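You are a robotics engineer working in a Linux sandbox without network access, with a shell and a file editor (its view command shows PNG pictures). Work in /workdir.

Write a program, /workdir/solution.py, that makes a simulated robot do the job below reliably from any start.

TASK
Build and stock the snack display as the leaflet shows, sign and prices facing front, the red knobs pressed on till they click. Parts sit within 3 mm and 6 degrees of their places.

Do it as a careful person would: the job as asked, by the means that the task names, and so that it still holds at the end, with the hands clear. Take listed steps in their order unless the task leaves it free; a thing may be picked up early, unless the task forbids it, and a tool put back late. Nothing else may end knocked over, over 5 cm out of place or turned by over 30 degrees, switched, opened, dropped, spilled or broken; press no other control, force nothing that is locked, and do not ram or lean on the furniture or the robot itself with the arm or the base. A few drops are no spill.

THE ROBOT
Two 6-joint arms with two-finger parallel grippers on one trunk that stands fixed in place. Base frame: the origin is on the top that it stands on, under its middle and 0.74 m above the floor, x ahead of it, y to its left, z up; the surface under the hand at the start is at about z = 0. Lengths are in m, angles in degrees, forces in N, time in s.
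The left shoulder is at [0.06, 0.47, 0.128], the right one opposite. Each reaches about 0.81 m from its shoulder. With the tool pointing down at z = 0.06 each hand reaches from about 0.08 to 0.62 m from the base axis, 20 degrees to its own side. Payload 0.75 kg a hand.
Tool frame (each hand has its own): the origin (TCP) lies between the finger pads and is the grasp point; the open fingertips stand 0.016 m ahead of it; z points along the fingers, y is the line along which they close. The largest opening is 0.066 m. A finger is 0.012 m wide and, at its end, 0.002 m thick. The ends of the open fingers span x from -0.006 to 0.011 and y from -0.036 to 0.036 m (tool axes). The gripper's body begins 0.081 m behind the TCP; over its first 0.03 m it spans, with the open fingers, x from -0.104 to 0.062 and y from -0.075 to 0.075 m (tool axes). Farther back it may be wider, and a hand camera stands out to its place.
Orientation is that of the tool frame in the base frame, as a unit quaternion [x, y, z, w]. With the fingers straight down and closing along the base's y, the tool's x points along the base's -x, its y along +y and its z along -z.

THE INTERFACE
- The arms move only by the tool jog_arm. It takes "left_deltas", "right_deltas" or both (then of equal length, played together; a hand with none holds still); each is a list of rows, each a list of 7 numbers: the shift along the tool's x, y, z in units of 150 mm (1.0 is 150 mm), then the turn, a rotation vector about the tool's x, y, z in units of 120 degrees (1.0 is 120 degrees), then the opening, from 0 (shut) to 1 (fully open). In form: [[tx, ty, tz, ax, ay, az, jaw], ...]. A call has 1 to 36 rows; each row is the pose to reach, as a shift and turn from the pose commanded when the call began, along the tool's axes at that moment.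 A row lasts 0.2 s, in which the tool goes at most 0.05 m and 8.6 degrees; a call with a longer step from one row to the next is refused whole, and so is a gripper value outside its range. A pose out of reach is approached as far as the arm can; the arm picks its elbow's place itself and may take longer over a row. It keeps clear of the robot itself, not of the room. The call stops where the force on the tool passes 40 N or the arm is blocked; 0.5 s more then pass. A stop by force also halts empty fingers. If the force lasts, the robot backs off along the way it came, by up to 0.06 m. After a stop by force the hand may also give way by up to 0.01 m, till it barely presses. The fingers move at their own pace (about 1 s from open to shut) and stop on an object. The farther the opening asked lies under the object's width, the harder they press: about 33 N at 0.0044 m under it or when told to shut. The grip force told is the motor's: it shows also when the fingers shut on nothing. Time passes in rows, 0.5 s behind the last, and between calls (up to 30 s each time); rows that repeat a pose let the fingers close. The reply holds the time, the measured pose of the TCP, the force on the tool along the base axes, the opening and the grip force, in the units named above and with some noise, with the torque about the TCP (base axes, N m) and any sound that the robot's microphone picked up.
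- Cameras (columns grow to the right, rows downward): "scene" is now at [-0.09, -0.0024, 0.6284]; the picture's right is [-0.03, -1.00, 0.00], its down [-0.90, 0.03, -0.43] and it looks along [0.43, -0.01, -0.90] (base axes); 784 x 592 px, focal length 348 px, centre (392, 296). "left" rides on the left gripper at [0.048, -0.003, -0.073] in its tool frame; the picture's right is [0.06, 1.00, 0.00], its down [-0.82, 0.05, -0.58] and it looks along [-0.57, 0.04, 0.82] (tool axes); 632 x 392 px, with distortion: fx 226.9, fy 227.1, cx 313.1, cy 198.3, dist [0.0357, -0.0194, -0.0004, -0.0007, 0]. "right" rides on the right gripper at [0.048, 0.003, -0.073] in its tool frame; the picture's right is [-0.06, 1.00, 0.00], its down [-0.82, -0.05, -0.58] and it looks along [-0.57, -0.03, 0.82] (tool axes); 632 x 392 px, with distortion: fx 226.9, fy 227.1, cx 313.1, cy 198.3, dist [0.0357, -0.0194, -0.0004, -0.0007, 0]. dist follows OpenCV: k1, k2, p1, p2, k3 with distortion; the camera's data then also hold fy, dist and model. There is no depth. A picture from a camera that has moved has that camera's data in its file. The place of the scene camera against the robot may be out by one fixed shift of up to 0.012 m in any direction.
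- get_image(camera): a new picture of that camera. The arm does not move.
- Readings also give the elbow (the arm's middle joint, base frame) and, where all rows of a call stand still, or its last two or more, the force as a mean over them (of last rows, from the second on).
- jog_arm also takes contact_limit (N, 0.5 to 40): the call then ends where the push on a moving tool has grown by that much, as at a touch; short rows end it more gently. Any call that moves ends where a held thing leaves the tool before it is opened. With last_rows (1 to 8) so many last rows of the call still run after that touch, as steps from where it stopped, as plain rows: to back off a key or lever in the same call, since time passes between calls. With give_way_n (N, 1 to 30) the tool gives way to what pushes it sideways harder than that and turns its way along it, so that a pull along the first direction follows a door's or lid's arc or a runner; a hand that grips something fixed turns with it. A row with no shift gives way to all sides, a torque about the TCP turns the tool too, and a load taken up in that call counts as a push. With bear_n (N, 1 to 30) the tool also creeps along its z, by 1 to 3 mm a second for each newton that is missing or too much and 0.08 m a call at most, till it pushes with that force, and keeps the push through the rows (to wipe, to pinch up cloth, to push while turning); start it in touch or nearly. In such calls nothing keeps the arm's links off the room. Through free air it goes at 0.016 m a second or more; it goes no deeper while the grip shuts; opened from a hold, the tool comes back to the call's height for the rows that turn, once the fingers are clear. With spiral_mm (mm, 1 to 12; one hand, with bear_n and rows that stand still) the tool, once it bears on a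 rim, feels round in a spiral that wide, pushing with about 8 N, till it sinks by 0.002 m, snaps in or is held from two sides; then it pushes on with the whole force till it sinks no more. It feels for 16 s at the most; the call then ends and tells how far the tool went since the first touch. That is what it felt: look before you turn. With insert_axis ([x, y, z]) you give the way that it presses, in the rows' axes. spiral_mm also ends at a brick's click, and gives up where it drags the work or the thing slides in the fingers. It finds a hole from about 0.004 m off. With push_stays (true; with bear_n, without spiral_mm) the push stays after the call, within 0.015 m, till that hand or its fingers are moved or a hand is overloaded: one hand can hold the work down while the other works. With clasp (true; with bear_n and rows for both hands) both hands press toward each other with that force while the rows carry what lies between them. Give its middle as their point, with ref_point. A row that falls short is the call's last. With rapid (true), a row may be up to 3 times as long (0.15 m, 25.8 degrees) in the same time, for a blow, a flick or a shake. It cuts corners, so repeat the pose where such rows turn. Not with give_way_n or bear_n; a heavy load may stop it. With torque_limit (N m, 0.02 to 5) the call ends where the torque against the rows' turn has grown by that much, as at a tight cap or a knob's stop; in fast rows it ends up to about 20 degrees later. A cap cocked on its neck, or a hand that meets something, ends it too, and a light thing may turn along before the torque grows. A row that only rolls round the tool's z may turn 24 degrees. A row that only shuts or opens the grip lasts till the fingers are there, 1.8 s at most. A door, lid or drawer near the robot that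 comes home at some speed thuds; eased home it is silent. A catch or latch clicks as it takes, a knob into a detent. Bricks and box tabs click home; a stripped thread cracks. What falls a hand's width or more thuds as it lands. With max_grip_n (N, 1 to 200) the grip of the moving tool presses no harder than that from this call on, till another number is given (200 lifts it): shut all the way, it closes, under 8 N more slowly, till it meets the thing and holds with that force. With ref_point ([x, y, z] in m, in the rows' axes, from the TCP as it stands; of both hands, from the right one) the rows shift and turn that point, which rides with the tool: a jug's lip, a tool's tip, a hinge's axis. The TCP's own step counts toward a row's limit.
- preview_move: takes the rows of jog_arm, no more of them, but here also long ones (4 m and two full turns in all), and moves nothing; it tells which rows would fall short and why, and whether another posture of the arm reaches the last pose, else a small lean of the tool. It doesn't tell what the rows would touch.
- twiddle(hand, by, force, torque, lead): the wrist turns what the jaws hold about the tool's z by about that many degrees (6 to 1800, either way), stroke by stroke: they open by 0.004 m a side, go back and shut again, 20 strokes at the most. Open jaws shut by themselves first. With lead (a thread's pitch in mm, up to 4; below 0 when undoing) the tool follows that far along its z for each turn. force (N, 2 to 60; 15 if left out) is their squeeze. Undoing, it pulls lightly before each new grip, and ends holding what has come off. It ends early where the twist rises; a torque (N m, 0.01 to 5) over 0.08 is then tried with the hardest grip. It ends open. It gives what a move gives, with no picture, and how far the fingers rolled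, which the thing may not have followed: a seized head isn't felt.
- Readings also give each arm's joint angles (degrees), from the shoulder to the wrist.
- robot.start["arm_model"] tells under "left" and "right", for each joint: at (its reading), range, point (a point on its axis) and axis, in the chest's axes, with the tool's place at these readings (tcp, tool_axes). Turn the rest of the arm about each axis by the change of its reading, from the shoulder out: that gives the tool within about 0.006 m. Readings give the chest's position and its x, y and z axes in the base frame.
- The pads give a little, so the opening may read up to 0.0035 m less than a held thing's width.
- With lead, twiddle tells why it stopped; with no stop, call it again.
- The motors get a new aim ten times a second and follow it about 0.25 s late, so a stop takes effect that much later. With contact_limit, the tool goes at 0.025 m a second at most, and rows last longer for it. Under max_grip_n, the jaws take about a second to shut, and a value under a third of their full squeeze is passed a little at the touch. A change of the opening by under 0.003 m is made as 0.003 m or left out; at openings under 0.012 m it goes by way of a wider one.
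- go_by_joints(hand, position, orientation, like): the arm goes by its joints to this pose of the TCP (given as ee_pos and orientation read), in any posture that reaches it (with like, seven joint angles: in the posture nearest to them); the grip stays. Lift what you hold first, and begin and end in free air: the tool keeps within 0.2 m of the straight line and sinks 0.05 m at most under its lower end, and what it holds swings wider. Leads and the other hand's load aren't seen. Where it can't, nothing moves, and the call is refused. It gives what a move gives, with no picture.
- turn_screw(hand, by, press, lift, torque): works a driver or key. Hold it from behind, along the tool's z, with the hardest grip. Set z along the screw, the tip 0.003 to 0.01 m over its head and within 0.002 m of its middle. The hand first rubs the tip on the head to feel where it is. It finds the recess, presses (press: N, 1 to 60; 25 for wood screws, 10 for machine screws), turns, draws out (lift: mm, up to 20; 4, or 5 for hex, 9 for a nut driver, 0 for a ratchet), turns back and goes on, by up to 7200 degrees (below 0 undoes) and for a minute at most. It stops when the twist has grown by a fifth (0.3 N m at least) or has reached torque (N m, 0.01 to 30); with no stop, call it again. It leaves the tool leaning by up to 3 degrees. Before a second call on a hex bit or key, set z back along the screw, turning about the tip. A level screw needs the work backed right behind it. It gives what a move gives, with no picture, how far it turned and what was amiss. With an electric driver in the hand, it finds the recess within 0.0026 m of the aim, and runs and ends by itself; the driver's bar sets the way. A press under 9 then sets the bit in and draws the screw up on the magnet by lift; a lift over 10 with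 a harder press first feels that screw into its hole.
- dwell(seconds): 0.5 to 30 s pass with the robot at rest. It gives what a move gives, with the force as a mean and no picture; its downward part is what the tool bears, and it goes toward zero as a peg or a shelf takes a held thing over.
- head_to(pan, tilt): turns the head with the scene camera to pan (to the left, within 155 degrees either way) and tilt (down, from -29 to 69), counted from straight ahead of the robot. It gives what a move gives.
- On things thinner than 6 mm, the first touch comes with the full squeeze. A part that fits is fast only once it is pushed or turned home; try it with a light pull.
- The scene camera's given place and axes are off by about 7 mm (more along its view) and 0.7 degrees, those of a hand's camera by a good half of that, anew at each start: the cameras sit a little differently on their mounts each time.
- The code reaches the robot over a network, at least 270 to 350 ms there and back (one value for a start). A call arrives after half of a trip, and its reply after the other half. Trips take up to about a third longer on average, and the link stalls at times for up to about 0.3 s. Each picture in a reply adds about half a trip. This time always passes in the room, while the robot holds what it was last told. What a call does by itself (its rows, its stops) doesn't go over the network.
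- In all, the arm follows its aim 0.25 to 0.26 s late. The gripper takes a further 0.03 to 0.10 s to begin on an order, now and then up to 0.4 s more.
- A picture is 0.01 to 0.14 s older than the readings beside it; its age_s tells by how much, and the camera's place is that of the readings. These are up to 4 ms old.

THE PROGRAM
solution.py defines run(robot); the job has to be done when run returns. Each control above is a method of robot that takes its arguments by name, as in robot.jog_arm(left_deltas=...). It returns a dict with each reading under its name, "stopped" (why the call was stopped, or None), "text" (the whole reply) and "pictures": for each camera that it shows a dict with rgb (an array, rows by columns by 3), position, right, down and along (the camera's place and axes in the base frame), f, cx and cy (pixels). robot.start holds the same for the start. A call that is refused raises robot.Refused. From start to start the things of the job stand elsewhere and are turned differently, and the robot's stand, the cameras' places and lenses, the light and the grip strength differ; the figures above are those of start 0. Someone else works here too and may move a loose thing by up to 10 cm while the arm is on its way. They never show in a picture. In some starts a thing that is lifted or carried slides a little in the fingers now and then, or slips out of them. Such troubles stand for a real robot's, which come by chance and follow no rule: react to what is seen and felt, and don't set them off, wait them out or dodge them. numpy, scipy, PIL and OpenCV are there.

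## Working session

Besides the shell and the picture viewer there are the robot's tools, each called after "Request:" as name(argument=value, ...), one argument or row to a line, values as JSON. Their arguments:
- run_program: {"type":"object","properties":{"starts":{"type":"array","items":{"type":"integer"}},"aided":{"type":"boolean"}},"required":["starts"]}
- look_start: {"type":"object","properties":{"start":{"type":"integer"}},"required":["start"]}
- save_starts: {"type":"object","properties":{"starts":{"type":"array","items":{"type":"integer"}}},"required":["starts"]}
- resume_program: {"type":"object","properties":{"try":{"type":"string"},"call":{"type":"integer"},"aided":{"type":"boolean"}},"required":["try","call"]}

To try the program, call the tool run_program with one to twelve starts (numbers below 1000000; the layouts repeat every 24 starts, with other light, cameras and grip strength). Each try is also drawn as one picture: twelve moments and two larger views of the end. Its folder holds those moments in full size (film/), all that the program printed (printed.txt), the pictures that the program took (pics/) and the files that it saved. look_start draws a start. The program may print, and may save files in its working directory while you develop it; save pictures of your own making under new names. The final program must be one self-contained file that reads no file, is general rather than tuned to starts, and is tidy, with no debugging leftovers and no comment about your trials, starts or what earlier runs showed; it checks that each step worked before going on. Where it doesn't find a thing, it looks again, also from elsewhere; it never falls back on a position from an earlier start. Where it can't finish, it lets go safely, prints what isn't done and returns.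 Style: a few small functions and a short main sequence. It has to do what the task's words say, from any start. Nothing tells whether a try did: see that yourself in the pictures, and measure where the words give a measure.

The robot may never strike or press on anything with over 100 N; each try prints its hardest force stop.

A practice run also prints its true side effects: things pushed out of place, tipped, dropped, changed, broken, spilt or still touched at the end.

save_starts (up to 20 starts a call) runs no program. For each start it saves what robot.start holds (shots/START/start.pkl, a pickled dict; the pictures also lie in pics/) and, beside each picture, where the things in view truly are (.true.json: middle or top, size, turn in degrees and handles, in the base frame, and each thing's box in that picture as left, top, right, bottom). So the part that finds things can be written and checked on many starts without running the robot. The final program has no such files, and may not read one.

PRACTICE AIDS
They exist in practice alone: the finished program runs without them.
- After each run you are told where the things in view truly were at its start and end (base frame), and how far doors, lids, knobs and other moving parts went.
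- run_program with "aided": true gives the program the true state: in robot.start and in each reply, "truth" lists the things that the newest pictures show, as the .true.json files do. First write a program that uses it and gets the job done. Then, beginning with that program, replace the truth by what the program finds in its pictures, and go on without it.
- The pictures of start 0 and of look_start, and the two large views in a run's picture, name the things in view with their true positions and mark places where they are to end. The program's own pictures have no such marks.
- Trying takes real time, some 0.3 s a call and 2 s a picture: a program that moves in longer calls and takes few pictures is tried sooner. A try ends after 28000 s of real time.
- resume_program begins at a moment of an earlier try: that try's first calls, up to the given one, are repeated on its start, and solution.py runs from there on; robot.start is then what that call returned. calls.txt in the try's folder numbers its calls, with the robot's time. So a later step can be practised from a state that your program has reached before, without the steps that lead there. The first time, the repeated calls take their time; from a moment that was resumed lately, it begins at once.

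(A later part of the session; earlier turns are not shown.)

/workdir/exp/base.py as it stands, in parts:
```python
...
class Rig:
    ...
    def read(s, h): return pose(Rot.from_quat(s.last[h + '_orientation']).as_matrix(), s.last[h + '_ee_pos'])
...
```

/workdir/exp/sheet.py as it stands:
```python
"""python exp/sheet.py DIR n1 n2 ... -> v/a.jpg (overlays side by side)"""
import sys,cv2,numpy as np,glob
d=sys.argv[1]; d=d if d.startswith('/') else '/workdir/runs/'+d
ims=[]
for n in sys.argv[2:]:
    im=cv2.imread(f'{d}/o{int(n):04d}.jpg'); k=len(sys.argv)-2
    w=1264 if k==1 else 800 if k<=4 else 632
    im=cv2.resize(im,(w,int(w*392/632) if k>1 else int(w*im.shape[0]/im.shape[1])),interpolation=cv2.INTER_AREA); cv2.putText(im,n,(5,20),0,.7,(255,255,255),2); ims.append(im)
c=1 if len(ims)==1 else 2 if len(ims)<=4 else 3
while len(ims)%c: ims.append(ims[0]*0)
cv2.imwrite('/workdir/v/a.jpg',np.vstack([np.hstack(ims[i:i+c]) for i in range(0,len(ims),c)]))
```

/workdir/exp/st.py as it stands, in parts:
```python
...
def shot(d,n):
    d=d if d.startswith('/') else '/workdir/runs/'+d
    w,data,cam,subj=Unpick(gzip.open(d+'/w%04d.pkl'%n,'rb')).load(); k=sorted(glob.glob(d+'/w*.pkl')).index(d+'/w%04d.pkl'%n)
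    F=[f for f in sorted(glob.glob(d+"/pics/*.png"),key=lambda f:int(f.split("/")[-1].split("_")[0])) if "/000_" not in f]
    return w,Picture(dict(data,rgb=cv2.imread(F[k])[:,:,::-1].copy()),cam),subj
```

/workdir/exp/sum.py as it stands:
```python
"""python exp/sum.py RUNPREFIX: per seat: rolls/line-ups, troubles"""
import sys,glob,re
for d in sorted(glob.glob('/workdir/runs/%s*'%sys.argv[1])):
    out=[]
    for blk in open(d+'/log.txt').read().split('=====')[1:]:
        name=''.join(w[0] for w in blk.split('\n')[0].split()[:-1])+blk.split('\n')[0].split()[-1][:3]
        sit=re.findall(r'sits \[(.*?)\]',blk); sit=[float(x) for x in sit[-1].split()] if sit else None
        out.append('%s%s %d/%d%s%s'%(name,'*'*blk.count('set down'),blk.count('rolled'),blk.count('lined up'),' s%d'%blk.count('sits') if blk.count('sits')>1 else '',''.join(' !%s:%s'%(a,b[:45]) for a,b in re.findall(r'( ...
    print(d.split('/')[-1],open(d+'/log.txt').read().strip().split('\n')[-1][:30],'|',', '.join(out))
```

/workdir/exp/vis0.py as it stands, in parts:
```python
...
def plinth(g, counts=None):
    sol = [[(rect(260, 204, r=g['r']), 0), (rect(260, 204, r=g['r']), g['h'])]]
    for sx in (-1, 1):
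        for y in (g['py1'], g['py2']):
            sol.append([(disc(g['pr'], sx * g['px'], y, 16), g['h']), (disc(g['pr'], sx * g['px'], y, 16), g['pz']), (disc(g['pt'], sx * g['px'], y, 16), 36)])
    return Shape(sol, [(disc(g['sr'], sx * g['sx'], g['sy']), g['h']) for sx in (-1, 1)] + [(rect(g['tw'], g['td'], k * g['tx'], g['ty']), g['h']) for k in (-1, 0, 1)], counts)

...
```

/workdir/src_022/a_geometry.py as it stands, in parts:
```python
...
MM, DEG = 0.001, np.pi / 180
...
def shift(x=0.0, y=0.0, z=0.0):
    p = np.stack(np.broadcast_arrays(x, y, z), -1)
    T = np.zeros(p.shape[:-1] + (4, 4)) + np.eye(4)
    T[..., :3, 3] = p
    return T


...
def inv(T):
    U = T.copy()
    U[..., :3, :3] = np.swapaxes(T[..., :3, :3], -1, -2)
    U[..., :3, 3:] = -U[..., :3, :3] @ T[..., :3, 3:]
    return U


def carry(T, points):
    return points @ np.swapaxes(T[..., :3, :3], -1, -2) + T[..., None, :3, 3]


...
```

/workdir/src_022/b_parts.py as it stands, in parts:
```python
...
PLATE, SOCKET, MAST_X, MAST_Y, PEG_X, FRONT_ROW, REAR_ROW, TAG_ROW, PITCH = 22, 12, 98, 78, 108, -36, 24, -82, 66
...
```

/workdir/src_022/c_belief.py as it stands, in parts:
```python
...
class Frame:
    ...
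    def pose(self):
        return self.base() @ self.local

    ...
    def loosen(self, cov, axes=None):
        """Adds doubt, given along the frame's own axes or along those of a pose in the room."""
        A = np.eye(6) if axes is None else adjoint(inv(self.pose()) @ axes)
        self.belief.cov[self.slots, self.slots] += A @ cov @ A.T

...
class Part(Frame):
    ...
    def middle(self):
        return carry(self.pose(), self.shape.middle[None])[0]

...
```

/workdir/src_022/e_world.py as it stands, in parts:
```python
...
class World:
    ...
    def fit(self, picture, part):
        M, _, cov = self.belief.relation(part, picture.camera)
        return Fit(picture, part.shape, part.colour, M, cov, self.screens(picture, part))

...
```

```bash
cd /workdir && sed -n 110,181p runs/022_start42/log.txt | cut -c1-200; grep -n "snap" runs/022_start42/replies.txt | cut -c1-60; python exp/sheet.py 022_start42 147 153 165 182 190 197
```

```text
 125  294.0 ===== left knob
 125  294.0 glance
 126  294.0    look
 126  294.0 pick knob [353. 499.  16.] left w27@-1,21 lean-20 cost0.9
 127  298.7    grip 41.0 -> 41.0 0.1 tool moved [-0.3 -0.6  1. ]
 129  304.3    look knob:ok(e0.72 p0.44 s1 n58 d0.6/0.1)
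 131  308.1    look knob:ok(e0.65 p0.41 s0 n89 d0.5/0.1)
 132  311.7    approached [ 0.3  0.6  0.9  0.1 -0.   0.1] in 1
 133  313.3    grip 0.0 -> 22.3 25.0 tool moved [ 0.  -0.3  0.1]
 135  315.5    look knob:okW(e0.62 p0.27 s6 n103 d7.6/2.8)
 135  315.5    in hand [-2.1 -0.5  8.  -2.3 -1.5 -0. ]
 135  315.5 insert [ 0.  -3.7  9.  24.   0.   0. ]
 138  326.6    look plinth:ok(e0.91 p0.97 s3 n90 d1.1/0.3) knob:ok(e0.61 p0.51 s0 n103 d0.3/0.2) mast:ok(e0.52 p1.00 s2 n52 d0.2/0.3)
 138  326.6    probed [19.1, 8.0, 22.0, 27.2, 1.7, -0.6] F [3.2, -4.2, 2.3] came over
 139  330.1    probed [1.7, -4.8, 16.6, 23.9, -0.1, -0.3] F [-3.7, 3.1, -3.3] lined up False
 141  331.8    look plinth:ok(e0.91 p0.93 s0 n109 d0.2/0.0) knob:ok(e0.66 p0.48 s0 n102 d0.3/0.1) mast:unseen
 141  331.8    probed [-1.4, -4.3, 10.3, 23.9, -0.2, 0.2] F [-3.3, 4.4, -2.0] lined up True
 147  341.1    look plinth:ok(e0.94 p0.94 s0 n164 d0.3/0.1) knob:ok(e0.59 p0.49 s0 n102 d0.1/0.4) mast:ok(e0.85 p0.95 s0 n41 d0.6/0.2)
 147  341.1    roll [-1.5,-2.5,6.9] [0.4,-1.5,1.7] [0.4,0.5,-1.4] [0.6,0.9,-5.3] [0.9,-0.1,-6.5]
 147  341.1    probed [-0.2, -0.3, -6.1, 0.5, -0.0, -0.2] F [-5.3, 3.6, -1.7] rolled True
 148  345.0    probed [3.8, 3.9, -8.2, 1.9, -1.2, -0.1] F [3.1, -2.8, 16.7] pressed 14
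 149  347.0    reply {'heard': 'snap'}
 149  347.0    probed [4.9, 3.7, -10.5, 2.6, -2.0, -0.2] F [3.4, -3.3, 21.3] pressed 20
 150  351.9    probed [2.9, 1.2, -10.3, 1.1, -0.8, -0.3] F [-2.5, 1.4, 3.8] pressed 1
 150  351.9 leave; in hand [-2.  -0.5  7.6 -2.1 -0.9 -0. ]
 151  353.6    grip 43.0 -> 42.8 0.1 tool moved [ 1.1  0.3 -5.1]
 152  355.9 ===== right knob
 152  355.9 glance
 153  355.9    look
 153  355.9 pick knob [142. 247.  16.] left w27@-2,20 lean-50 cost2.0
 154  359.1    grip 41.0 -> 42.8 0.1 tool moved [-0.3 -0.1  0.1]
 156  366.7    look knob:ok(e0.77 p0.48 s0 n50 d0.3/0.0)
 158  371.1    look knob:ok(e0.58 p0.31 s3 n90 d1.6/0.1)
 160  376.6    approached [ 0.5  0.7  0.5  0.1  0.2 -0.1] in 2
 161  378.4    grip 0.0 -> 24.8 24.7 tool moved [-0.  -0.1  0.1]
 163  380.6    look knob:ok(e0.62 p0.39 s3 n103 d1.0/2.3)
 163  380.6    in hand [ 0.5  0.3  1.4  0.4 -2.5  0. ]
 163  380.6 insert [ 2.7 -2.7  9.  16.8 16.8  0. ]
 165  389.5    look plinth:unseen knob:ok(e0.60 p0.56 s1 n106 d0.4/1.5) mast:ok(e0.46 p0.96 s1 n54 d1.0/0.2)
 165  389.5    probed [0.8, 21.1, 21.1, 19.7, 18.8, -0.4] F [-4.3, 8.1, -3.5] came over
 166  393.7    probed [1.4, -2.3, 6.7, 23.2, 1.0, 0.2] F [-2.7, 4.2, -0.9] lined up False
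 168  395.6    look plinth:unseen knob:ok(e0.60 p0.51 s2 n107 d0.5/1.6) mast:ok(e0.59 p0.11 s0 n27 d0.1/0.1)
 168  395.6    probed [-0.8, -4.6, 7.5, 25.3, -1.1, -0.3] F [-2.2, 3.4, -2.0] lined up True
 170  398.6    look plinth:unseen knob:ok(e0.60 p0.42 s1 n107 d0.2/0.8) mast:unseen
 170  398.6    roll [-0.2,-2.7,13.9]
 170  398.6    probed [-0.4, -3.6, 13.8, 20.5, -1.6, -0.3] F [-2.4, 6.4, -1.2] rolled False
 172  402.3    look plinth:unseen knob:ok(e0.61 p0.48 s0 n107 d0.1/0.3) mast:okW(e0.68 p0.08 s1 n32 d1.7/0.3)
 172  402.3    probed [-1.7, -3.9, 8.7, 24.2, -0.5, 0.1] F [-3.1, 5.8, -1.9] lined up True
 177  409.9    look plinth:unseen knob:ok(e0.61 p0.49 s0 n107 d0.2/0.1) mast:unseen
 177  409.9    roll [0.4,-2.8,6.1] [0.1,-1.1,2.6] [0.4,-0.5,0.5] [0.4,-0.3,1.0]
 177  409.9    probed [0.6, -0.5, 1.8, 5.9, -0.6, 0.2] F [-5.8, 7.1, 0.6] rolled False
 178  414.3    probed [4.6, -2.9, 7.9, 16.6, 17.7, -0.4] F [5.3, -11.1, 3.0] lined up False
 180  416.0    look plinth:unseen knob:ok(e0.55 p0.54 s0 n107 d0.2/0.1) mast:okW(e0.74 p0.11 s1 n28 d2.4/0.3)
 180  416.0    probed [2.1, -4.6, 6.8, 16.6, 16.5, 0.4] F [4.8, -11.5, 3.2] lined up False
 182  419.4    look plinth:unseen knob:ok(e0.60 p0.55 s0 n107 d0.1/0.2) mast:ok(e0.54 p0.96 s4 n44 d0.4/0.2)
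 182  419.4    probed [1.2, -1.9, 18.9, 17.1, 16.1, -0.0] F [2.5, -5.4, 2.6] lined up False
 184  422.8    look plinth:unseen knob:ok(e0.61 p0.53 s0 n107 d0.1/0.1) mast:okW(e0.71 p0.20 s1 n23 d1.9/0.2)
 184  422.8    probed [2.8, -4.9, 5.3, 17.2, 16.8, 0.1] F [4.7, -8.1, 3.3] lined up False
 190  431.9    look plinth:unseen knob:ok(e0.60 p0.53 s0 n107 d0.2/0.2) mast:unseen
 190  431.9    roll [2.6,-0.9,2.6] [0.2,0.4,0.0] [-1.8,0.1,-4.6] [-1.3,0.2,-6.2] [-0.6,-0.6,-6.9]
 190  431.9    probed [-1.6, -0.3, -5.8, -0.1, -0.4, -0.1] F [6.3, -8.3, 4.9] rolled True
 191  435.3    probed [-0.3, 0.7, -7.0, 1.4, -2.1, -0.5] F [4.2, -6.4, 10.1] pressed 14
 192  437.7    probed [1.0, -0.1, -7.4, 2.9, -4.1, -0.6] F [4.0, -4.4, 16.5] pressed 20
 193  439.9    reply {'heard': 'snap'}
 193  439.9    probed [3.2, -1.6, -16.8, 3.9, -5.1, -0.9] F [3.3, -4.2, 21.1] pressed 26
 194  444.8    probed [1.0, -3.0, -16.9, 1.8, -2.9, -0.6] F [-3.6, 4.0, 5.0] pressed 1
 194  444.8 leave; in hand [ 1.4  0.4  1.4  0.5 -6.6  0. ]
 195  446.3    grip 43.0 -> 43.6 0.3 tool moved [  0.2  -0.5 -10.6]
 196  448.6 ===== left riser
 196  448.6 glance
 197  448.6    look mast:NO(e0.31 p0.69 s0 n33 d0.3/0.1)
 197  448.6 pick riser [287. 219.  27.] left w28@1,33 lean30 cost0.7
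101:#149 jog_arm {'left_deltas': 6, 'bear_n': 20, 'insert_ax
132:#193 jog_arm {'left_deltas': 6, 'bear_n': 26, 'insert_ax
```

View /workdir/v/a.jpg

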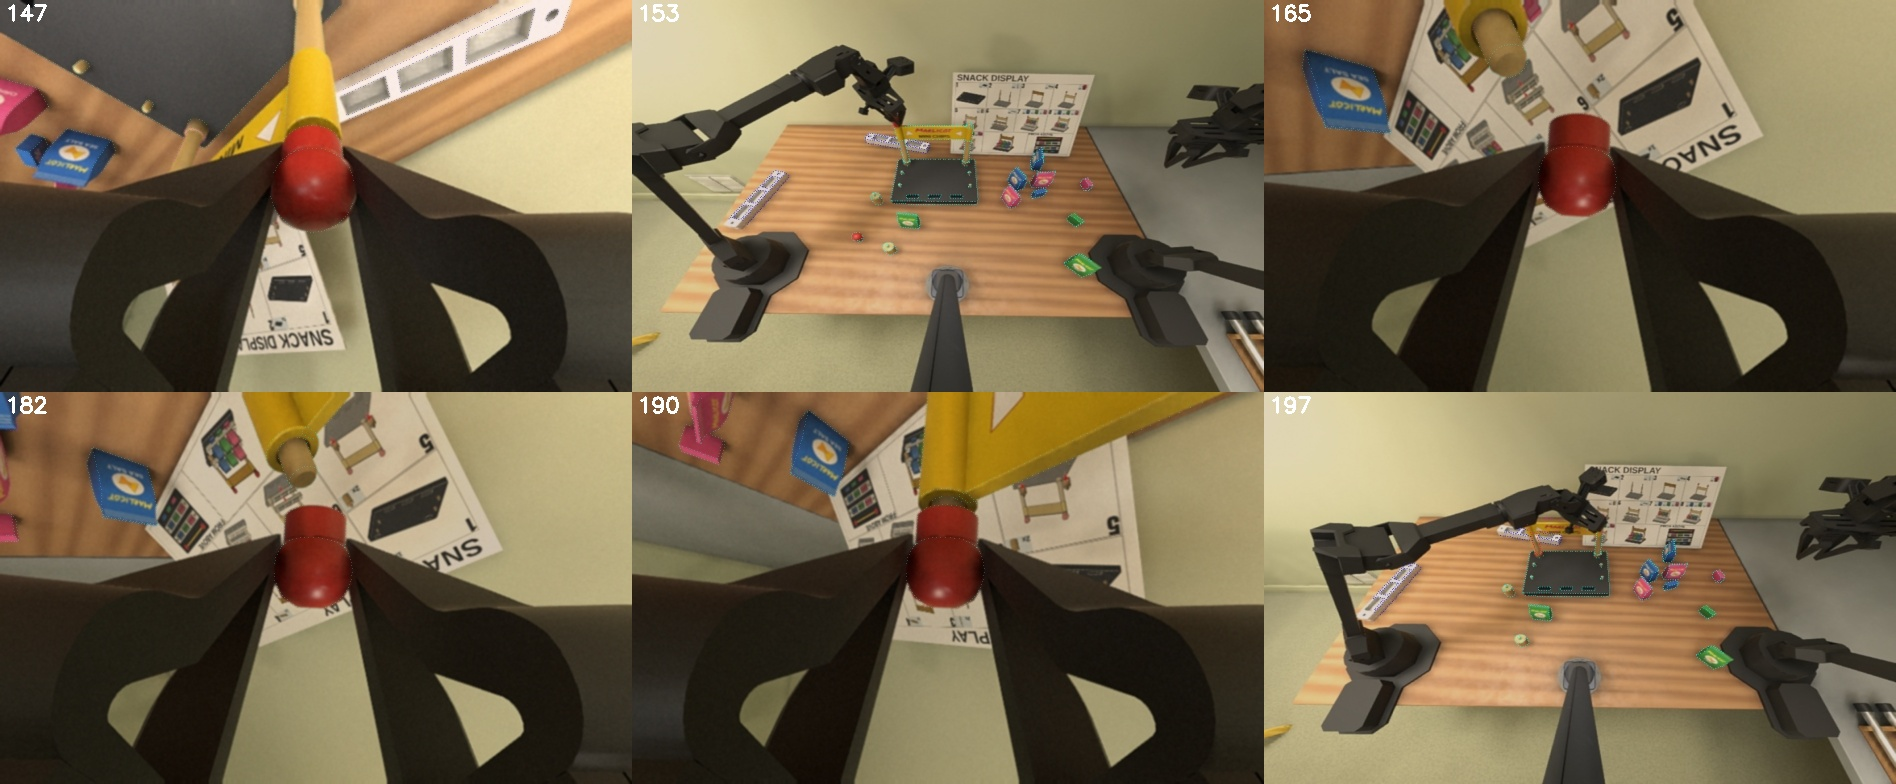

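```bash
cd /workdir && for s in 36 37 38 39 40 41 42 43 44 45 46 47; do echo -n "$s: "; grep -A2 "pressed 1$" runs/022_start$s/log.txt | grep -oE "tool moved.*" | tr '\n' ' '; grep -c snap runs/022_start$s/log.txt; done; python exp/sum.py 022 2>&1 | cut -c1-900 | sed -E 's/[a-z]+\*? [12]\/[0-9],? ?//g'; cat src/d_vision.py | sed -n 150,234p
```

```text
36: tool moved [ 0.3 -0.9 -3.6] tool moved [ 0.8 -0.1 -0.1] 2
37: tool moved [-0.  -0.2 -0.1] tool moved [ 0.2 -0.2  0.2] 2
38: tool moved [ 0.1  0.2 -9. ] tool moved [ 1.3  0.4 -8.1] 2
39: tool moved [-0.  -1.  -3.4] tool moved [ 0.2 -0.5 -7.4] 2
40: tool moved [-0.5  0.3 -6. ] tool moved [ 0.  -0.3 -0.2] 2
41: tool moved [-1.  -1.2 -5.4] tool moved [  0.1  -0.1 -10.4] 2
42: tool moved [ 1.1  0.3 -5.1] tool moved [  0.2  -0.5 -10.6] 2
43: tool moved [ 0.2  0.1 -6.7] tool moved [ 0.2 -0.5 -9.1] 2
44: tool moved [-0.  -0.3  0.1] tool moved [-0.1 -0.3 -0.3] 2
45: tool moved [0.1 0.1 0.1] tool moved [  0.3  -0.3 -11.2] 2
46: tool moved [  0.2  -0.6 -10.6] tool moved [ 1.9  0.4 -9.3] 2
47: tool moved [ 0.1 -0.7 -6.6] tool moved [ -0.1  -0.4 -14.4] 2
022_start36  593 1264.4 end; cpu 232 | pre 0/0, gtag 3/8, 
022_start37  731 1692.3 end; cpu 362 | pre**** 0/0, lmas 3/8, gtag** 1/3, 
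022_start38  855 1841.4 end; cpu 330 | pre 0/0, s2, rkno* 0/0 !196:the knob has shifted in the fingers, !241:the knob has shifted in the fingers, ptag* 3/6, gtag* 8/18 !761:the green tag does not go in, btag 3/7
022_start39  647 1371.5 end; cpu 253 | pre 0/0, pre 0/0, lgbag 4/14, 
022_start40  792 1667.3 end; cpu 307 | pre 0/0, rmas 3/11, hea* 0/0 !125:the header has slipped out of the fingers, s2, pre 0/0, lpbag 3/10, gtag 5/16, btag* 0/0 !698:the blue tag has slipped out of the fingers, btag* 5/12
022_start41  682 1477.8 end; cpu 261 | pre* 0/0, gtag 6/14, 
022_start42  682 1456.6 end; cpu 254 | pre 0/0, rkno 3/7, lshe 3/11, gtag 3/8, 
022_start43  736 1567.2 end; cpu 289 | pre 0/0, rkno 0/0 !166:the knob is not where it was, rkno 5/16, pre 0/0, gtag* 8/24 !669:the green tag does not go in, 
022_start44  726 1536.5 end; cpu 304 | pre 0/0, lmas 3/7, pre 0/0, lkno 0/0 !177:the knob is not where it was, pre 0/0, 
022_start45  674 1519.8 end; cpu 292 | pre* 0/0, rkno 3/9, 
022_start46  742 1638.1 end; cpu 310 | pre* 0/0, rmas 4/7, ubbag 4/8, btag* 3/7
022_start47  833 1783.3 end; cpu 321 | pre 0/0, lkno 3/8, rkno* 0/0 !172:the knob has shifted in the fingers, ugbag* 8/24 !420:the green bag does not go in, gtag 4/13, btag 4/11

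def agreement(picture, colour, outline, poses, scale):
    """For each pose, how well the outline lies on edges that have the part's colour inside."""
    pixels = picture.project(carry(poses, outline.points))
    inner, outer = (lookup(picture.softened(colour, scale), pixels + s * (scale + 0.4) * outline.normals) for s in (-1, 1))
    edge = contrast(inner[..., :3], outer[..., :3])
    edge /= edge + 30
    marks = np.where(outline.outer, edge * (0.3 + 0.7 * inner[..., 3]) + 0.6 * (inner[..., 3] - outer[..., 3]), 0.8 * edge)
    return np.where(picture.shows(pixels, 2), marks, 0.25).mean(-1)


def search(picture, shape, colour, M, cov, screens, draws=500):
    """Narrows a cloud of poses, drawn from the doubt about M, down on the best agreement; returns the step from M."""
    values, vectors = np.linalg.eigh(cov)
    root = vectors * np.sqrt(values.clip(0))
    mean, spread = np.zeros(6), np.eye(6) * 2.0
    for _ in range(7):
        outline = Outline(picture, shape, M @ motion(root @ mean), screens, 4.0)
        if len(outline) < 8:
            break
        scatter = np.median(norm(outline.slopes @ root @ np.linalg.cholesky(spread)))
        if scatter < 0.6:
            break
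        cloud = RANDOM.multivariate_normal(mean, spread, draws, method='cholesky')
        thickness = picture.focal * 2 * np.median(shape.blocks[:, 3:5].min(1)) / norm(carry(M, outline.points)).mean()
        scale = int(2 ** np.clip(np.round(np.log2(min(scatter / 2.5, thickness / 4))), 0, 3))
        marks = agreement(picture, colour, outline, M @ motion(cloud @ root.T), scale) - 0.004 * (cloud ** 2).sum(1)
        best = cloud[np.argsort(-marks)[:draws // 25]]
        weights = np.linspace(1, 0.1, len(best)) ** 2
        mean = np.average(best, 0, weights)
        spread = 1.3 * np.cov(best.T, aweights=weights) + 0.06 * spread
    return root @ mean


def nearest_edges(picture, outline, reach):
    """How far along its normal each outline point finds an edge, and how clear that is."""
    offsets = np.arange(-reach - 1.5, reach + 1.6, 0.5)
    lines = outline.pixels[:, None] + offsets[:, None] * outline.normals[:, None]
    beside = (outline.normals[:, ::-1] * [1, -1])[:, None]
    profile = sum(lookup(picture.vivid, lines + k * beside) for k in (-1, 0, 1)) / 3
    rise = norm(profile[:, 4:] - profile[:, :-4])
    before, here, after = rise[:, :-2], rise[:, 1:-1], rise[:, 2:]
    strength = contrast(profile[:, 5:-1], profile[:, 1:-5]) * (here >= before) * (here > after)
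    at = np.arange(len(outline)), (strength / (strength + 25) * np.exp(-0.5 * (offsets[3:-3] / (0.6 * reach)) ** 2)).argmax(1)
    between = (before[at] - after[at]) / (before[at] - 2 * here[at] + after[at] - 1e-6)
    return offsets[3:-3][at[1]] + 0.25 * between.clip(-1, 1), ((strength[at] - 5) / 15).clip(0, 1)


class Fit:
    """The pose near M in which a shape's outline matches a picture, and what that tells beyond the prior."""

    NOISE, SWELL, FLOOR = 0.7, 0.3, doubt(0.12, 0.12, 0.08, 0.08)

    def __init__(self, picture, shape, colour, M, cov, screens=(), draws=500):
        self.step = search(picture, shape, colour, M, cov, screens, draws) if draws else np.zeros(6)
        self.edges = self.shown = self.count = self.merit = 0
        for reach in (4, 3, 2, 2):
            self.outline = outline = Outline(picture, shape, M @ motion(self.step), screens)
            if len(outline) < 8:
                return
            weights = self.settle(outline, *nearest_edges(picture, outline, reach), reach, cov)
        self.pose = M @ motion(self.step)
        self.count, self.shown, self.edges = len(outline), len(outline) / outline.whole, weights.mean()
        inside = lookup(picture.tint(colour), (outline.pixels - 2 * outline.normals)[None])[0]
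        self.paint = inside[outline.outer].mean() if outline.outer.any() else 0.5
        self.surprise = self.step @ np.linalg.solve(cov + np.linalg.inv(self.information + 1e-3 * np.eye(6)), self.step)
        self.merit = self.edges - 0.004 * self.surprise

    def settle(self, outline, distances, clarity, reach, cov):
        """Robust least squares on the edges; all outer edges may swell together, as blur and glare make them."""
        slopes = np.c_[outline.slopes, outline.outer]
        aims = distances + outline.slopes @ self.step
        swell = 0.0
        for _ in range(5):
            weights = clarity / (1 + ((aims - slopes @ np.r_[self.step, swell]) / (0.45 * reach)) ** 2) ** 2
            H, b = (slopes.T * weights) @ slopes / self.NOISE ** 2, (slopes.T * weights) @ aims / self.NOISE ** 2
            H[6, 6] += self.SWELL ** -2
            information, pull = H[:6, :6] - np.outer(H[6, :6], H[6, :6]) / H[6, 6], b[:6] - H[6, :6] * b[6] / H[6, 6]
            self.step = cov @ np.linalg.solve(np.eye(6) + information @ cov, pull)
            swell = (b[6] - H[6, :6] @ self.step) / H[6, 6]
        damping = np.linalg.inv(np.eye(6) + information @ self.FLOOR)
        self.information, self.pull = damping @ information, damping @ pull
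        return weights
```

```bash
cd /workdir && sed -n 1,110p src/c_belief.py
```

```text
# ---------------------------------------------------------------- what is believed: one Kalman filter over all frames

class Filter:
    """The covariance of the errors of all frames, each of which owns six or more slots."""

    SIZE = 200

    def __init__(self):
        self.cov, self.frames, self.used = np.zeros((self.SIZE, self.SIZE)), [], 0

    def enrol(self, frame, count):
        self.frames.append(frame)
        self.used += count
        return slice(self.used - count, self.used)

    def update(self, rows, information, pull):
        """Takes in a measurement of rows @ errors, in information form."""
        spread = self.cov @ rows.T
        gain = spread @ np.linalg.inv(np.eye(len(rows)) + information @ rows @ spread)
        self.cov -= gain @ information @ spread.T
        self.cov = (self.cov + self.cov.T) / 2
        errors = gain @ pull
        for frame in self.frames:
            frame.correct(errors)

    def relation(self, frame, viewer):
        """The pose of frame as seen from viewer, how it depends on the errors, and its covariance."""
        T = frame.pose()
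        rows = adjoint(inv(T)) @ (frame.sensitivity() - (viewer.sensitivity() if viewer else 0))
        return inv(viewer.pose()) @ T if viewer else T, rows, rows @ self.cov @ rows.T


def doubt(xy, z, tilt, yaw):
    """A covariance from standard deviations in mm and degrees."""
    return np.diag(np.square([xy * MM, xy * MM, z * MM, tilt * DEG, tilt * DEG, yaw * DEG]))


class Frame:
    """An uncertain pose on a parent frame, or in the room."""

    def __init__(self, belief, parent, local, cov):
        self.belief, self.parent, self.local = belief, parent, local
        self.slots = belief.enrol(self, 6)
        self.loosen(cov)

    def base(self):
        return self.parent.pose() if self.parent else np.eye(4)

    def inherited(self):
        return self.parent.sensitivity() if self.parent else np.zeros((6, Filter.SIZE))

    def pose(self):
        return self.base() @ self.local

    def sensitivity(self):
        rows = self.inherited()
        rows[:, self.slots] += adjoint(self.pose())
        return rows

    def correct(self, errors):
        self.local = self.local @ motion(errors[self.slots])

    def loosen(self, cov, axes=None):
        """Adds doubt, given along the frame's own axes or along those of a pose in the room."""
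        A = np.eye(6) if axes is None else adjoint(inv(self.pose()) @ axes)
        self.belief.cov[self.slots, self.slots] += A @ cov @ A.T

    def fade(self, share):
        self.belief.cov[self.slots] *= share
        self.belief.cov[:, self.slots] *= share

    def reset(self, parent, local, cov, axes=None):
        self.parent, self.local = parent, local
        self.fade(0)
        self.loosen(cov, axes)

    def turn(self, T):
        """Names the frame's axes anew, as the part's symmetry allows."""
        change = np.eye(Filter.SIZE)
        change[self.slots, self.slots] = adjoint(inv(T))
        self.local, self.belief.cov = self.local @ T, change @ self.belief.cov @ change.T

    def attach(self, parent):
        """Lets the frame ride on another parent from now on."""
        local, rows, _ = self.belief.relation(self, parent)
        change = np.eye(Filter.SIZE)
        change[self.slots] = rows
        self.belief.cov = change @ self.belief.cov @ change.T
        self.parent, self.local = parent, local

    def pin(self, viewer, target, cov):
        """Takes in that the frame stands at the target pose on viewer, within cov."""
        T, rows, _ = self.belief.relation(self, viewer)
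        information = np.linalg.inv(cov)
        self.belief.update(rows, information, information @ step_of(inv(T) @ target))


class Tool(Frame):
    """The true pose of a hand: each joint is off by a constant and sags with its load; a small rest changes with posture."""

    REST = doubt(0.6, 0.6, 0.2, 0.2)

    def __init__(self, belief, side, q):
        self.side, self.q, self.faults = side, q, np.zeros(12)
        super().__init__(belief, None, np.eye(4), self.REST)
        self.fault_slots = slice(belief.used, belief.used + 12)
        belief.used += 12
        belief.cov[self.fault_slots, self.fault_slots] = np.diag(np.square(np.r_[1, 1, 1, 1.8, 1.8, 1.8, 0, 0.15, 0.2, 0.5, 0.5, 0] * DEG))

    def influence(self, q):
```

```bash
cd /workdir && sed -n 110,165p src/c_belief.py; sed -n 40,122p src/b_parts.py
```

```text
    def influence(self, q):
        frames, motions = links(self.side, q), joint_motions(self.side, q)
        weights = [(6, frames[2]), (6, frames[4]), (5, frames[5] @ shift(z=0.1))]
        load = sum(newtons * np.r_[0, 0, -1, np.cross(T[:3, 3], [0, 0, -1])] @ motions * (np.arange(6) < carriers)
                   for (newtons, T), carriers in zip(weights, (2, 3, 6)))
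        return np.c_[np.eye(6), np.diag(load)]

    def offsets(self, q):
        return self.influence(q) @ self.faults

    def base(self):
        return forward(self.side, self.q + self.offsets(self.q))

    def inherited(self):
        rows = np.zeros((6, Filter.SIZE))
        rows[:, self.fault_slots] = joint_motions(self.side, self.q) @ self.influence(self.q)
        return rows

    def correct(self, errors):
        super().correct(errors)
        self.faults = self.faults + errors[self.fault_slots]

    def move_to(self, q):
        share = np.exp(-norm(q - self.q) / (50 * DEG))
        self.q, self.local = q, motion(share * step_of(self.local))
        self.fade(share)
        self.loosen((1 - share ** 2) * self.REST)

    def reading_for(self, T):
        """The joint readings at which the hand truly stands at T."""
        q = inverse(self.side, T @ inv(self.local))
        return q - self.offsets(q - self.offsets(q))


class Part(Frame):
    def __init__(self, belief, kind, colour):
        super().__init__(belief, None, np.eye(4), np.zeros((6, 6)))
        self.kind, self.colour, self.shape = kind, colour, SHAPES[kind]
        self.known, self.doubted, self.seated, self.print_votes = False, False, False, 0.0
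        self.tried, self.searches = collections.Counter(), 0

    def __str__(self):
        return f'{self.colour} {self.kind}' if self.colour in COLUMNS else self.kind

    def middle(self):
        return carry(self.pose(), self.shape.middle[None])[0]

    def hulls(self):
        return [carry(self.pose(), hull) for hull in self.shape.hulls]

    def stand(self, T, xy, yaw):
        """Puts the part on the table, with doubt only about where and how turned."""
        self.known, self.seated, self.print_votes, self.parent, self.local = True, False, 0.0, None, T
        self.reset(None, T, doubt(xy, 0.2, 0.15, yaw), shift(*self.middle()))


    cap = np.tile([0.0, 0.0, 1.0], (1, corners.shape[1], 1))
    return corners, np.concatenate([-cap, unit(np.cross(along[:-1] + along[1:], corners[1:] - corners[:-1])), cap])


class Shape:
    """Convex solids and the rims of holes, as points along their edges; blocks stand in for them in collisions."""

    def __init__(self, solids, rims=(), blocks=(), turns=2, tan=()):
        self.blocks, self.turns, self.planes, self.hulls = np.array(blocks), turns, [], []
        edges, painted = [], []
        for k, rings in enumerate(solids):
            corners, normals = faces_of(rings)
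            sides = normals[1:-1]
            for edge in ((corners, np.roll(corners, -1, 1), normals[:-1], normals[1:]),
                         (corners[:-1], corners[1:], sides, np.roll(sides, 1, 1))):
                edges.append(np.stack(edge, -2).reshape(-1, 4, 3))
                painted += [k not in tan] * len(edges[-1])
            flat = normals.reshape(-1, 3)
            self.planes.append(np.unique(np.c_[flat, (flat @ corners.reshape(-1, 3).T).max(1)].round(6), axis=0))
            self.hulls.append(corners.reshape(-1, 3))
        for ring, z in rims:
            corners, normals = faces_of(prism(ring, z, z + 1))
            edges.append(np.stack([corners[0], np.roll(corners[0], -1, 0), normals[-1], normals[-1]], 1))
            painted += [False] * len(ring)
        self.sample(np.vstack(edges), np.array(painted))
        self.corners = np.vstack(self.hulls)
        self.middle = (self.corners.min(0) + self.corners.max(0)) / 2
        self.outline = self.points[np.unique(np.round(self.points / (12 * MM)), axis=0, return_index=True)[1]]

    def sample(self, edges, painted):
        span = edges[:, 1] - edges[:, 0]
        counts = np.ceil(norm(span) / (1.5 * MM)).astype(int)
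        k = np.repeat(np.arange(len(edges)), counts)
        share = np.concatenate([(np.arange(n) + 0.5) / n for n in counts])
        self.points, self.steps = edges[k, 0] + share[:, None] * span[k], span[k] / counts[k, None]
        self.normals, self.painted = edges[k, 2:], painted[k]
        bend = (self.normals[:, 0] * self.normals[:, 1]).sum(1)
        self.sharp = (bend < 0.6) | ((bend > 0.9999) & (self.normals[:, 0, Z] > 0.9999))


def bag(wide=1.0, thick=1.0):
    """A bag, squeezed to a share of its width or thickness; no edge shows where the crimp begins."""
    body = [(rect(52 * wide, depth * thick), z) for depth, z in ((26, 0), (26, 41), (19, 56), (3, 71))]
    shape = Shape([body, prism(rect(52 * wide, 3 * thick), 71, 80)], (),
                  [block(52, 26, 0, 50), block(52, 21, 50, 62), block(52, 12, 62, 71), block(52, 4, 71, 80)])
    shape.normals[abs(shape.points[:, Z] - 71 * MM) < 0.01 * MM] = 0
    return shape


PLATE, SOCKET, MAST_X, MAST_Y, PEG_X, FRONT_ROW, REAR_ROW, TAG_ROW, PITCH = 22, 12, 98, 78, 108, -36, 24, -82, 66
PEGS = [(s * PEG_X, y) for s in (-1, 1) for y in (FRONT_ROW, REAR_ROW)]
COLUMNS = {'pink': -PITCH, 'green': 0, 'blue': PITCH}
SHAPES = {
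    'plinth': Shape([prism(rect(260, 204, radius=8), 2, PLATE)] + [lathe([(4, PLATE), (4, 33.5), (2.9, 36)], *at) for at in PEGS],
                    [(disc(12.6, s * MAST_X, MAST_Y), PLATE) for s in (-1, 1)] + [(rect(37.2, 15.2, x, TAG_ROW), PLATE) for x in COLUMNS.values()],
                    [block(260, 204, 0, PLATE)] + [post(4, PLATE, 36, *at) for at in PEGS], turns=1, tan=range(1, 5)),
    'mast': Shape([lathe([(12, 0), (12, 29)]), lathe([(9, 29), (9, 142.5)]), lathe([(6, 142.5), (6, 208)])], (),
                  [post(12, 0, 29), post(9, 29, 143), post(6, 143, 208)], turns=0),
    'header': Shape([prism(disc(11, s * MAST_X), 0, 55) for s in (-1, 1)] + [prism(rect(180, 6), 0, 55)],
                    [(disc(6.6, s * MAST_X), 55) for s in (-1, 1)],
                    [post(11, 0, 55, s * MAST_X) for s in (-1, 1)] + [block(180, 6, 0, 55)]),
    'knob': Shape([lathe([(11, 0), (11, 11)]), ball(13.5, 32)], (), [post(13.5, 0, 32)], turns=0),
    'riser': Shape([lathe([(14, 0), (14, 40)]), lathe([(4, 40), (4, 51.5), (2.9, 54)])], (), [post(14, 0, 40), post(4, 40, 54)], turns=0),
    'shelf': Shape([prism(rect(240, 40, radius=4), 0, 24)],
                   [(disc(4.4, s * PEG_X, corners=12), 24) for s in (-1, 1)] + [(rect(53.2, 27.2, x), 24) for x in COLUMNS.values()],
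                   [block(240, 40, 0, 24)]),
    'bag': bag(),
    'tag': Shape([prism(rect(36, 14), 0, 32)], (), [block(36, 14, 0, 32)]),
}
KIT = ([('plinth', 'black')] + [('header', 'yellow')] + 2 * [('shelf', 'white')] + [('bag', c) for c in COLUMNS for _ in (0, 1)]
       + [('tag', c) for c in COLUMNS] + 2 * [('knob', 'red')] + 2 * [('mast', 'tan')] + 2 * [('riser', 'tan')])


@functools.lru_cache(maxsize=8)
def fingers(width, whole=False):
    """The two fingers in the tool's axes, with or without their roots; only the edges that stand out against the room are kept."""
    tip, root = ((-24.2, 23.3, 6.6, 28, -50), (0.1, 10.3, 0, 2, 15.7)), ((-29, 32, 7, 33, -72), (-24.2, 29, 6.6, 31, -48))
    shape = Shape([[(rect(b - a, outer - inner, (a + b) / 2, s * (width / MM + inner + outer) / 2), z) for a, b, inner, outer, z in sections]
                   for s in (-1, 1) for sections in (tip, root)[:1 + whole]], blocks=[block(20, 20, -50, 16)])
    shape.sharp[:] = False
    shape.normals[shape.points[:, Z] < np.where(shape.points[:, X] < 0, -48, -20) * MM] = 0
    return shape
```

```bash
cd /workdir && export OMP_NUM_THREADS=1 && cat > exp/lean.py <<'EOF'
exec(open('/workdir/exp/st.py').read())
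run=sys.argv[1]
for d in sorted(glob.glob('/workdir/runs/%s_start*'%run)):
    L=open(d+'/log.txt').read().split('\n'); on=False; ns=[]
    for a,b in zip(L,L[1:]):
        if '===== left riser' in a: on=True
        if on and a.endswith('glance'): ns.append(int(b.split()[0]))
    out=[]
    for n in ns[:2]+ns[len(ns)//2:][:1]+ns[-2:]:
        try: w,pic,subj=shot(d,n)
        except Exception as e: out.append('?'); continue
        h=w.parts[1]; home=h.pose(); pivot=w.plinth.pose()@shift(0,MAST_Y*MM,.01)
        h.loosen(np.diag([0,0,0,(4*DEG)**2,0,0]),pivot)
        f=w.fit(pic,h)
        if not f.count: out.append('unseen'); continue
        off=carry(inv(home)@pic.camera.pose()@f.pose,h.shape.middle[None])[0]-h.shape.middle
        out.append('%5.1f(e%.2f p%.2f s%.2f)'%(off[Y]/MM,f.edges,f.paint,f.shown))
    print(d[-2:],*out)
EOF
python exp/lean.py 022
```

```text
36  -1.4(e0.80 p1.00 s0.63)  -0.2(e0.85 p1.00 s0.63)   0.3(e0.81 p0.99 s0.65)  -0.1(e0.80 p0.99 s0.66)   0.2(e0.79 p0.99 s0.65)
37   0.5(e0.63 p0.83 s0.56)   0.7(e0.72 p0.99 s0.56)  -0.6(e0.44 p0.36 s0.58)   0.2(e0.73 p0.99 s0.57)   0.2(e0.73 p0.99 s0.57)
38  -0.3(e0.78 p1.00 s0.77)   0.1(e0.81 p0.96 s0.75)   1.7(e0.25 p0.16 s0.72)   0.0(e0.82 p1.00 s0.77)  -1.6(e0.77 p1.00 s0.77)
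39  -1.3(e0.79 p0.94 s0.57)  -0.6(e0.61 p0.68 s0.58)  -0.1(e0.76 p0.87 s0.64)   0.2(e0.80 p0.92 s0.60)   0.2(e0.82 p0.92 s0.60)
40  -0.0(e0.83 p0.99 s0.77)  -0.4(e0.83 p0.99 s0.76)   0.3(e0.63 p0.73 s0.75)  -0.5(e0.82 p0.99 s0.76)  -1.2(e0.81 p0.99 s0.77)
41  -0.4(e0.64 p1.00 s0.74)  -0.1(e0.70 p0.81 s0.75)   0.4(e0.60 p0.77 s0.76)  -0.0(e0.75 p1.00 s0.76)   0.4(e0.74 p1.00 s0.75)
42 -20.4(e0.42 p0.62 s1.00) -21.7(e0.63 p0.65 s1.00) -23.2(e0.48 p0.43 s1.00) -23.3(e0.65 p0.85 s1.00) -23.3(e0.62 p0.85 s1.00)
43  -1.6(e0.64 p0.97 s0.77)  -0.6(e0.84 p0.83 s0.74)  -0.1(e0.69 p0.75 s0.74)  -0.2(e0.90 p0.99 s0.74)  -0.2(e0.90 p0.99 s0.74)
44   0.2(e0.86 p0.93 s0.73)  -0.1(e0.87 p0.75 s0.71)  -0.6(e0.82 p0.76 s0.70)  -0.2(e0.83 p0.74 s0.72)  -0.2(e0.83 p0.71 s0.73)
45  -1.1(e0.62 p0.93 s0.79)   0.2(e0.78 p1.00 s0.73)  -2.6(e0.20 p0.06 s0.80)  -0.2(e0.72 p1.00 s0.75)  -0.2(e0.72 p1.00 s0.75)
46   0.7(e0.37 p0.57 s0.59)   0.4(e0.74 p1.00 s0.58)  -0.9(e0.77 p1.00 s0.57)  -0.2(e0.79 p1.00 s0.56)  -0.1(e0.77 p1.00 s0.56)
47  -1.0(e0.65 p0.82 s0.75)  -1.8(e0.76 p1.00 s0.76)   4.1(e0.35 p0.11 s0.68)  -1.3(e0.81 p0.99 s0.76)  -1.0(e0.81 p0.99 s0.76)
```

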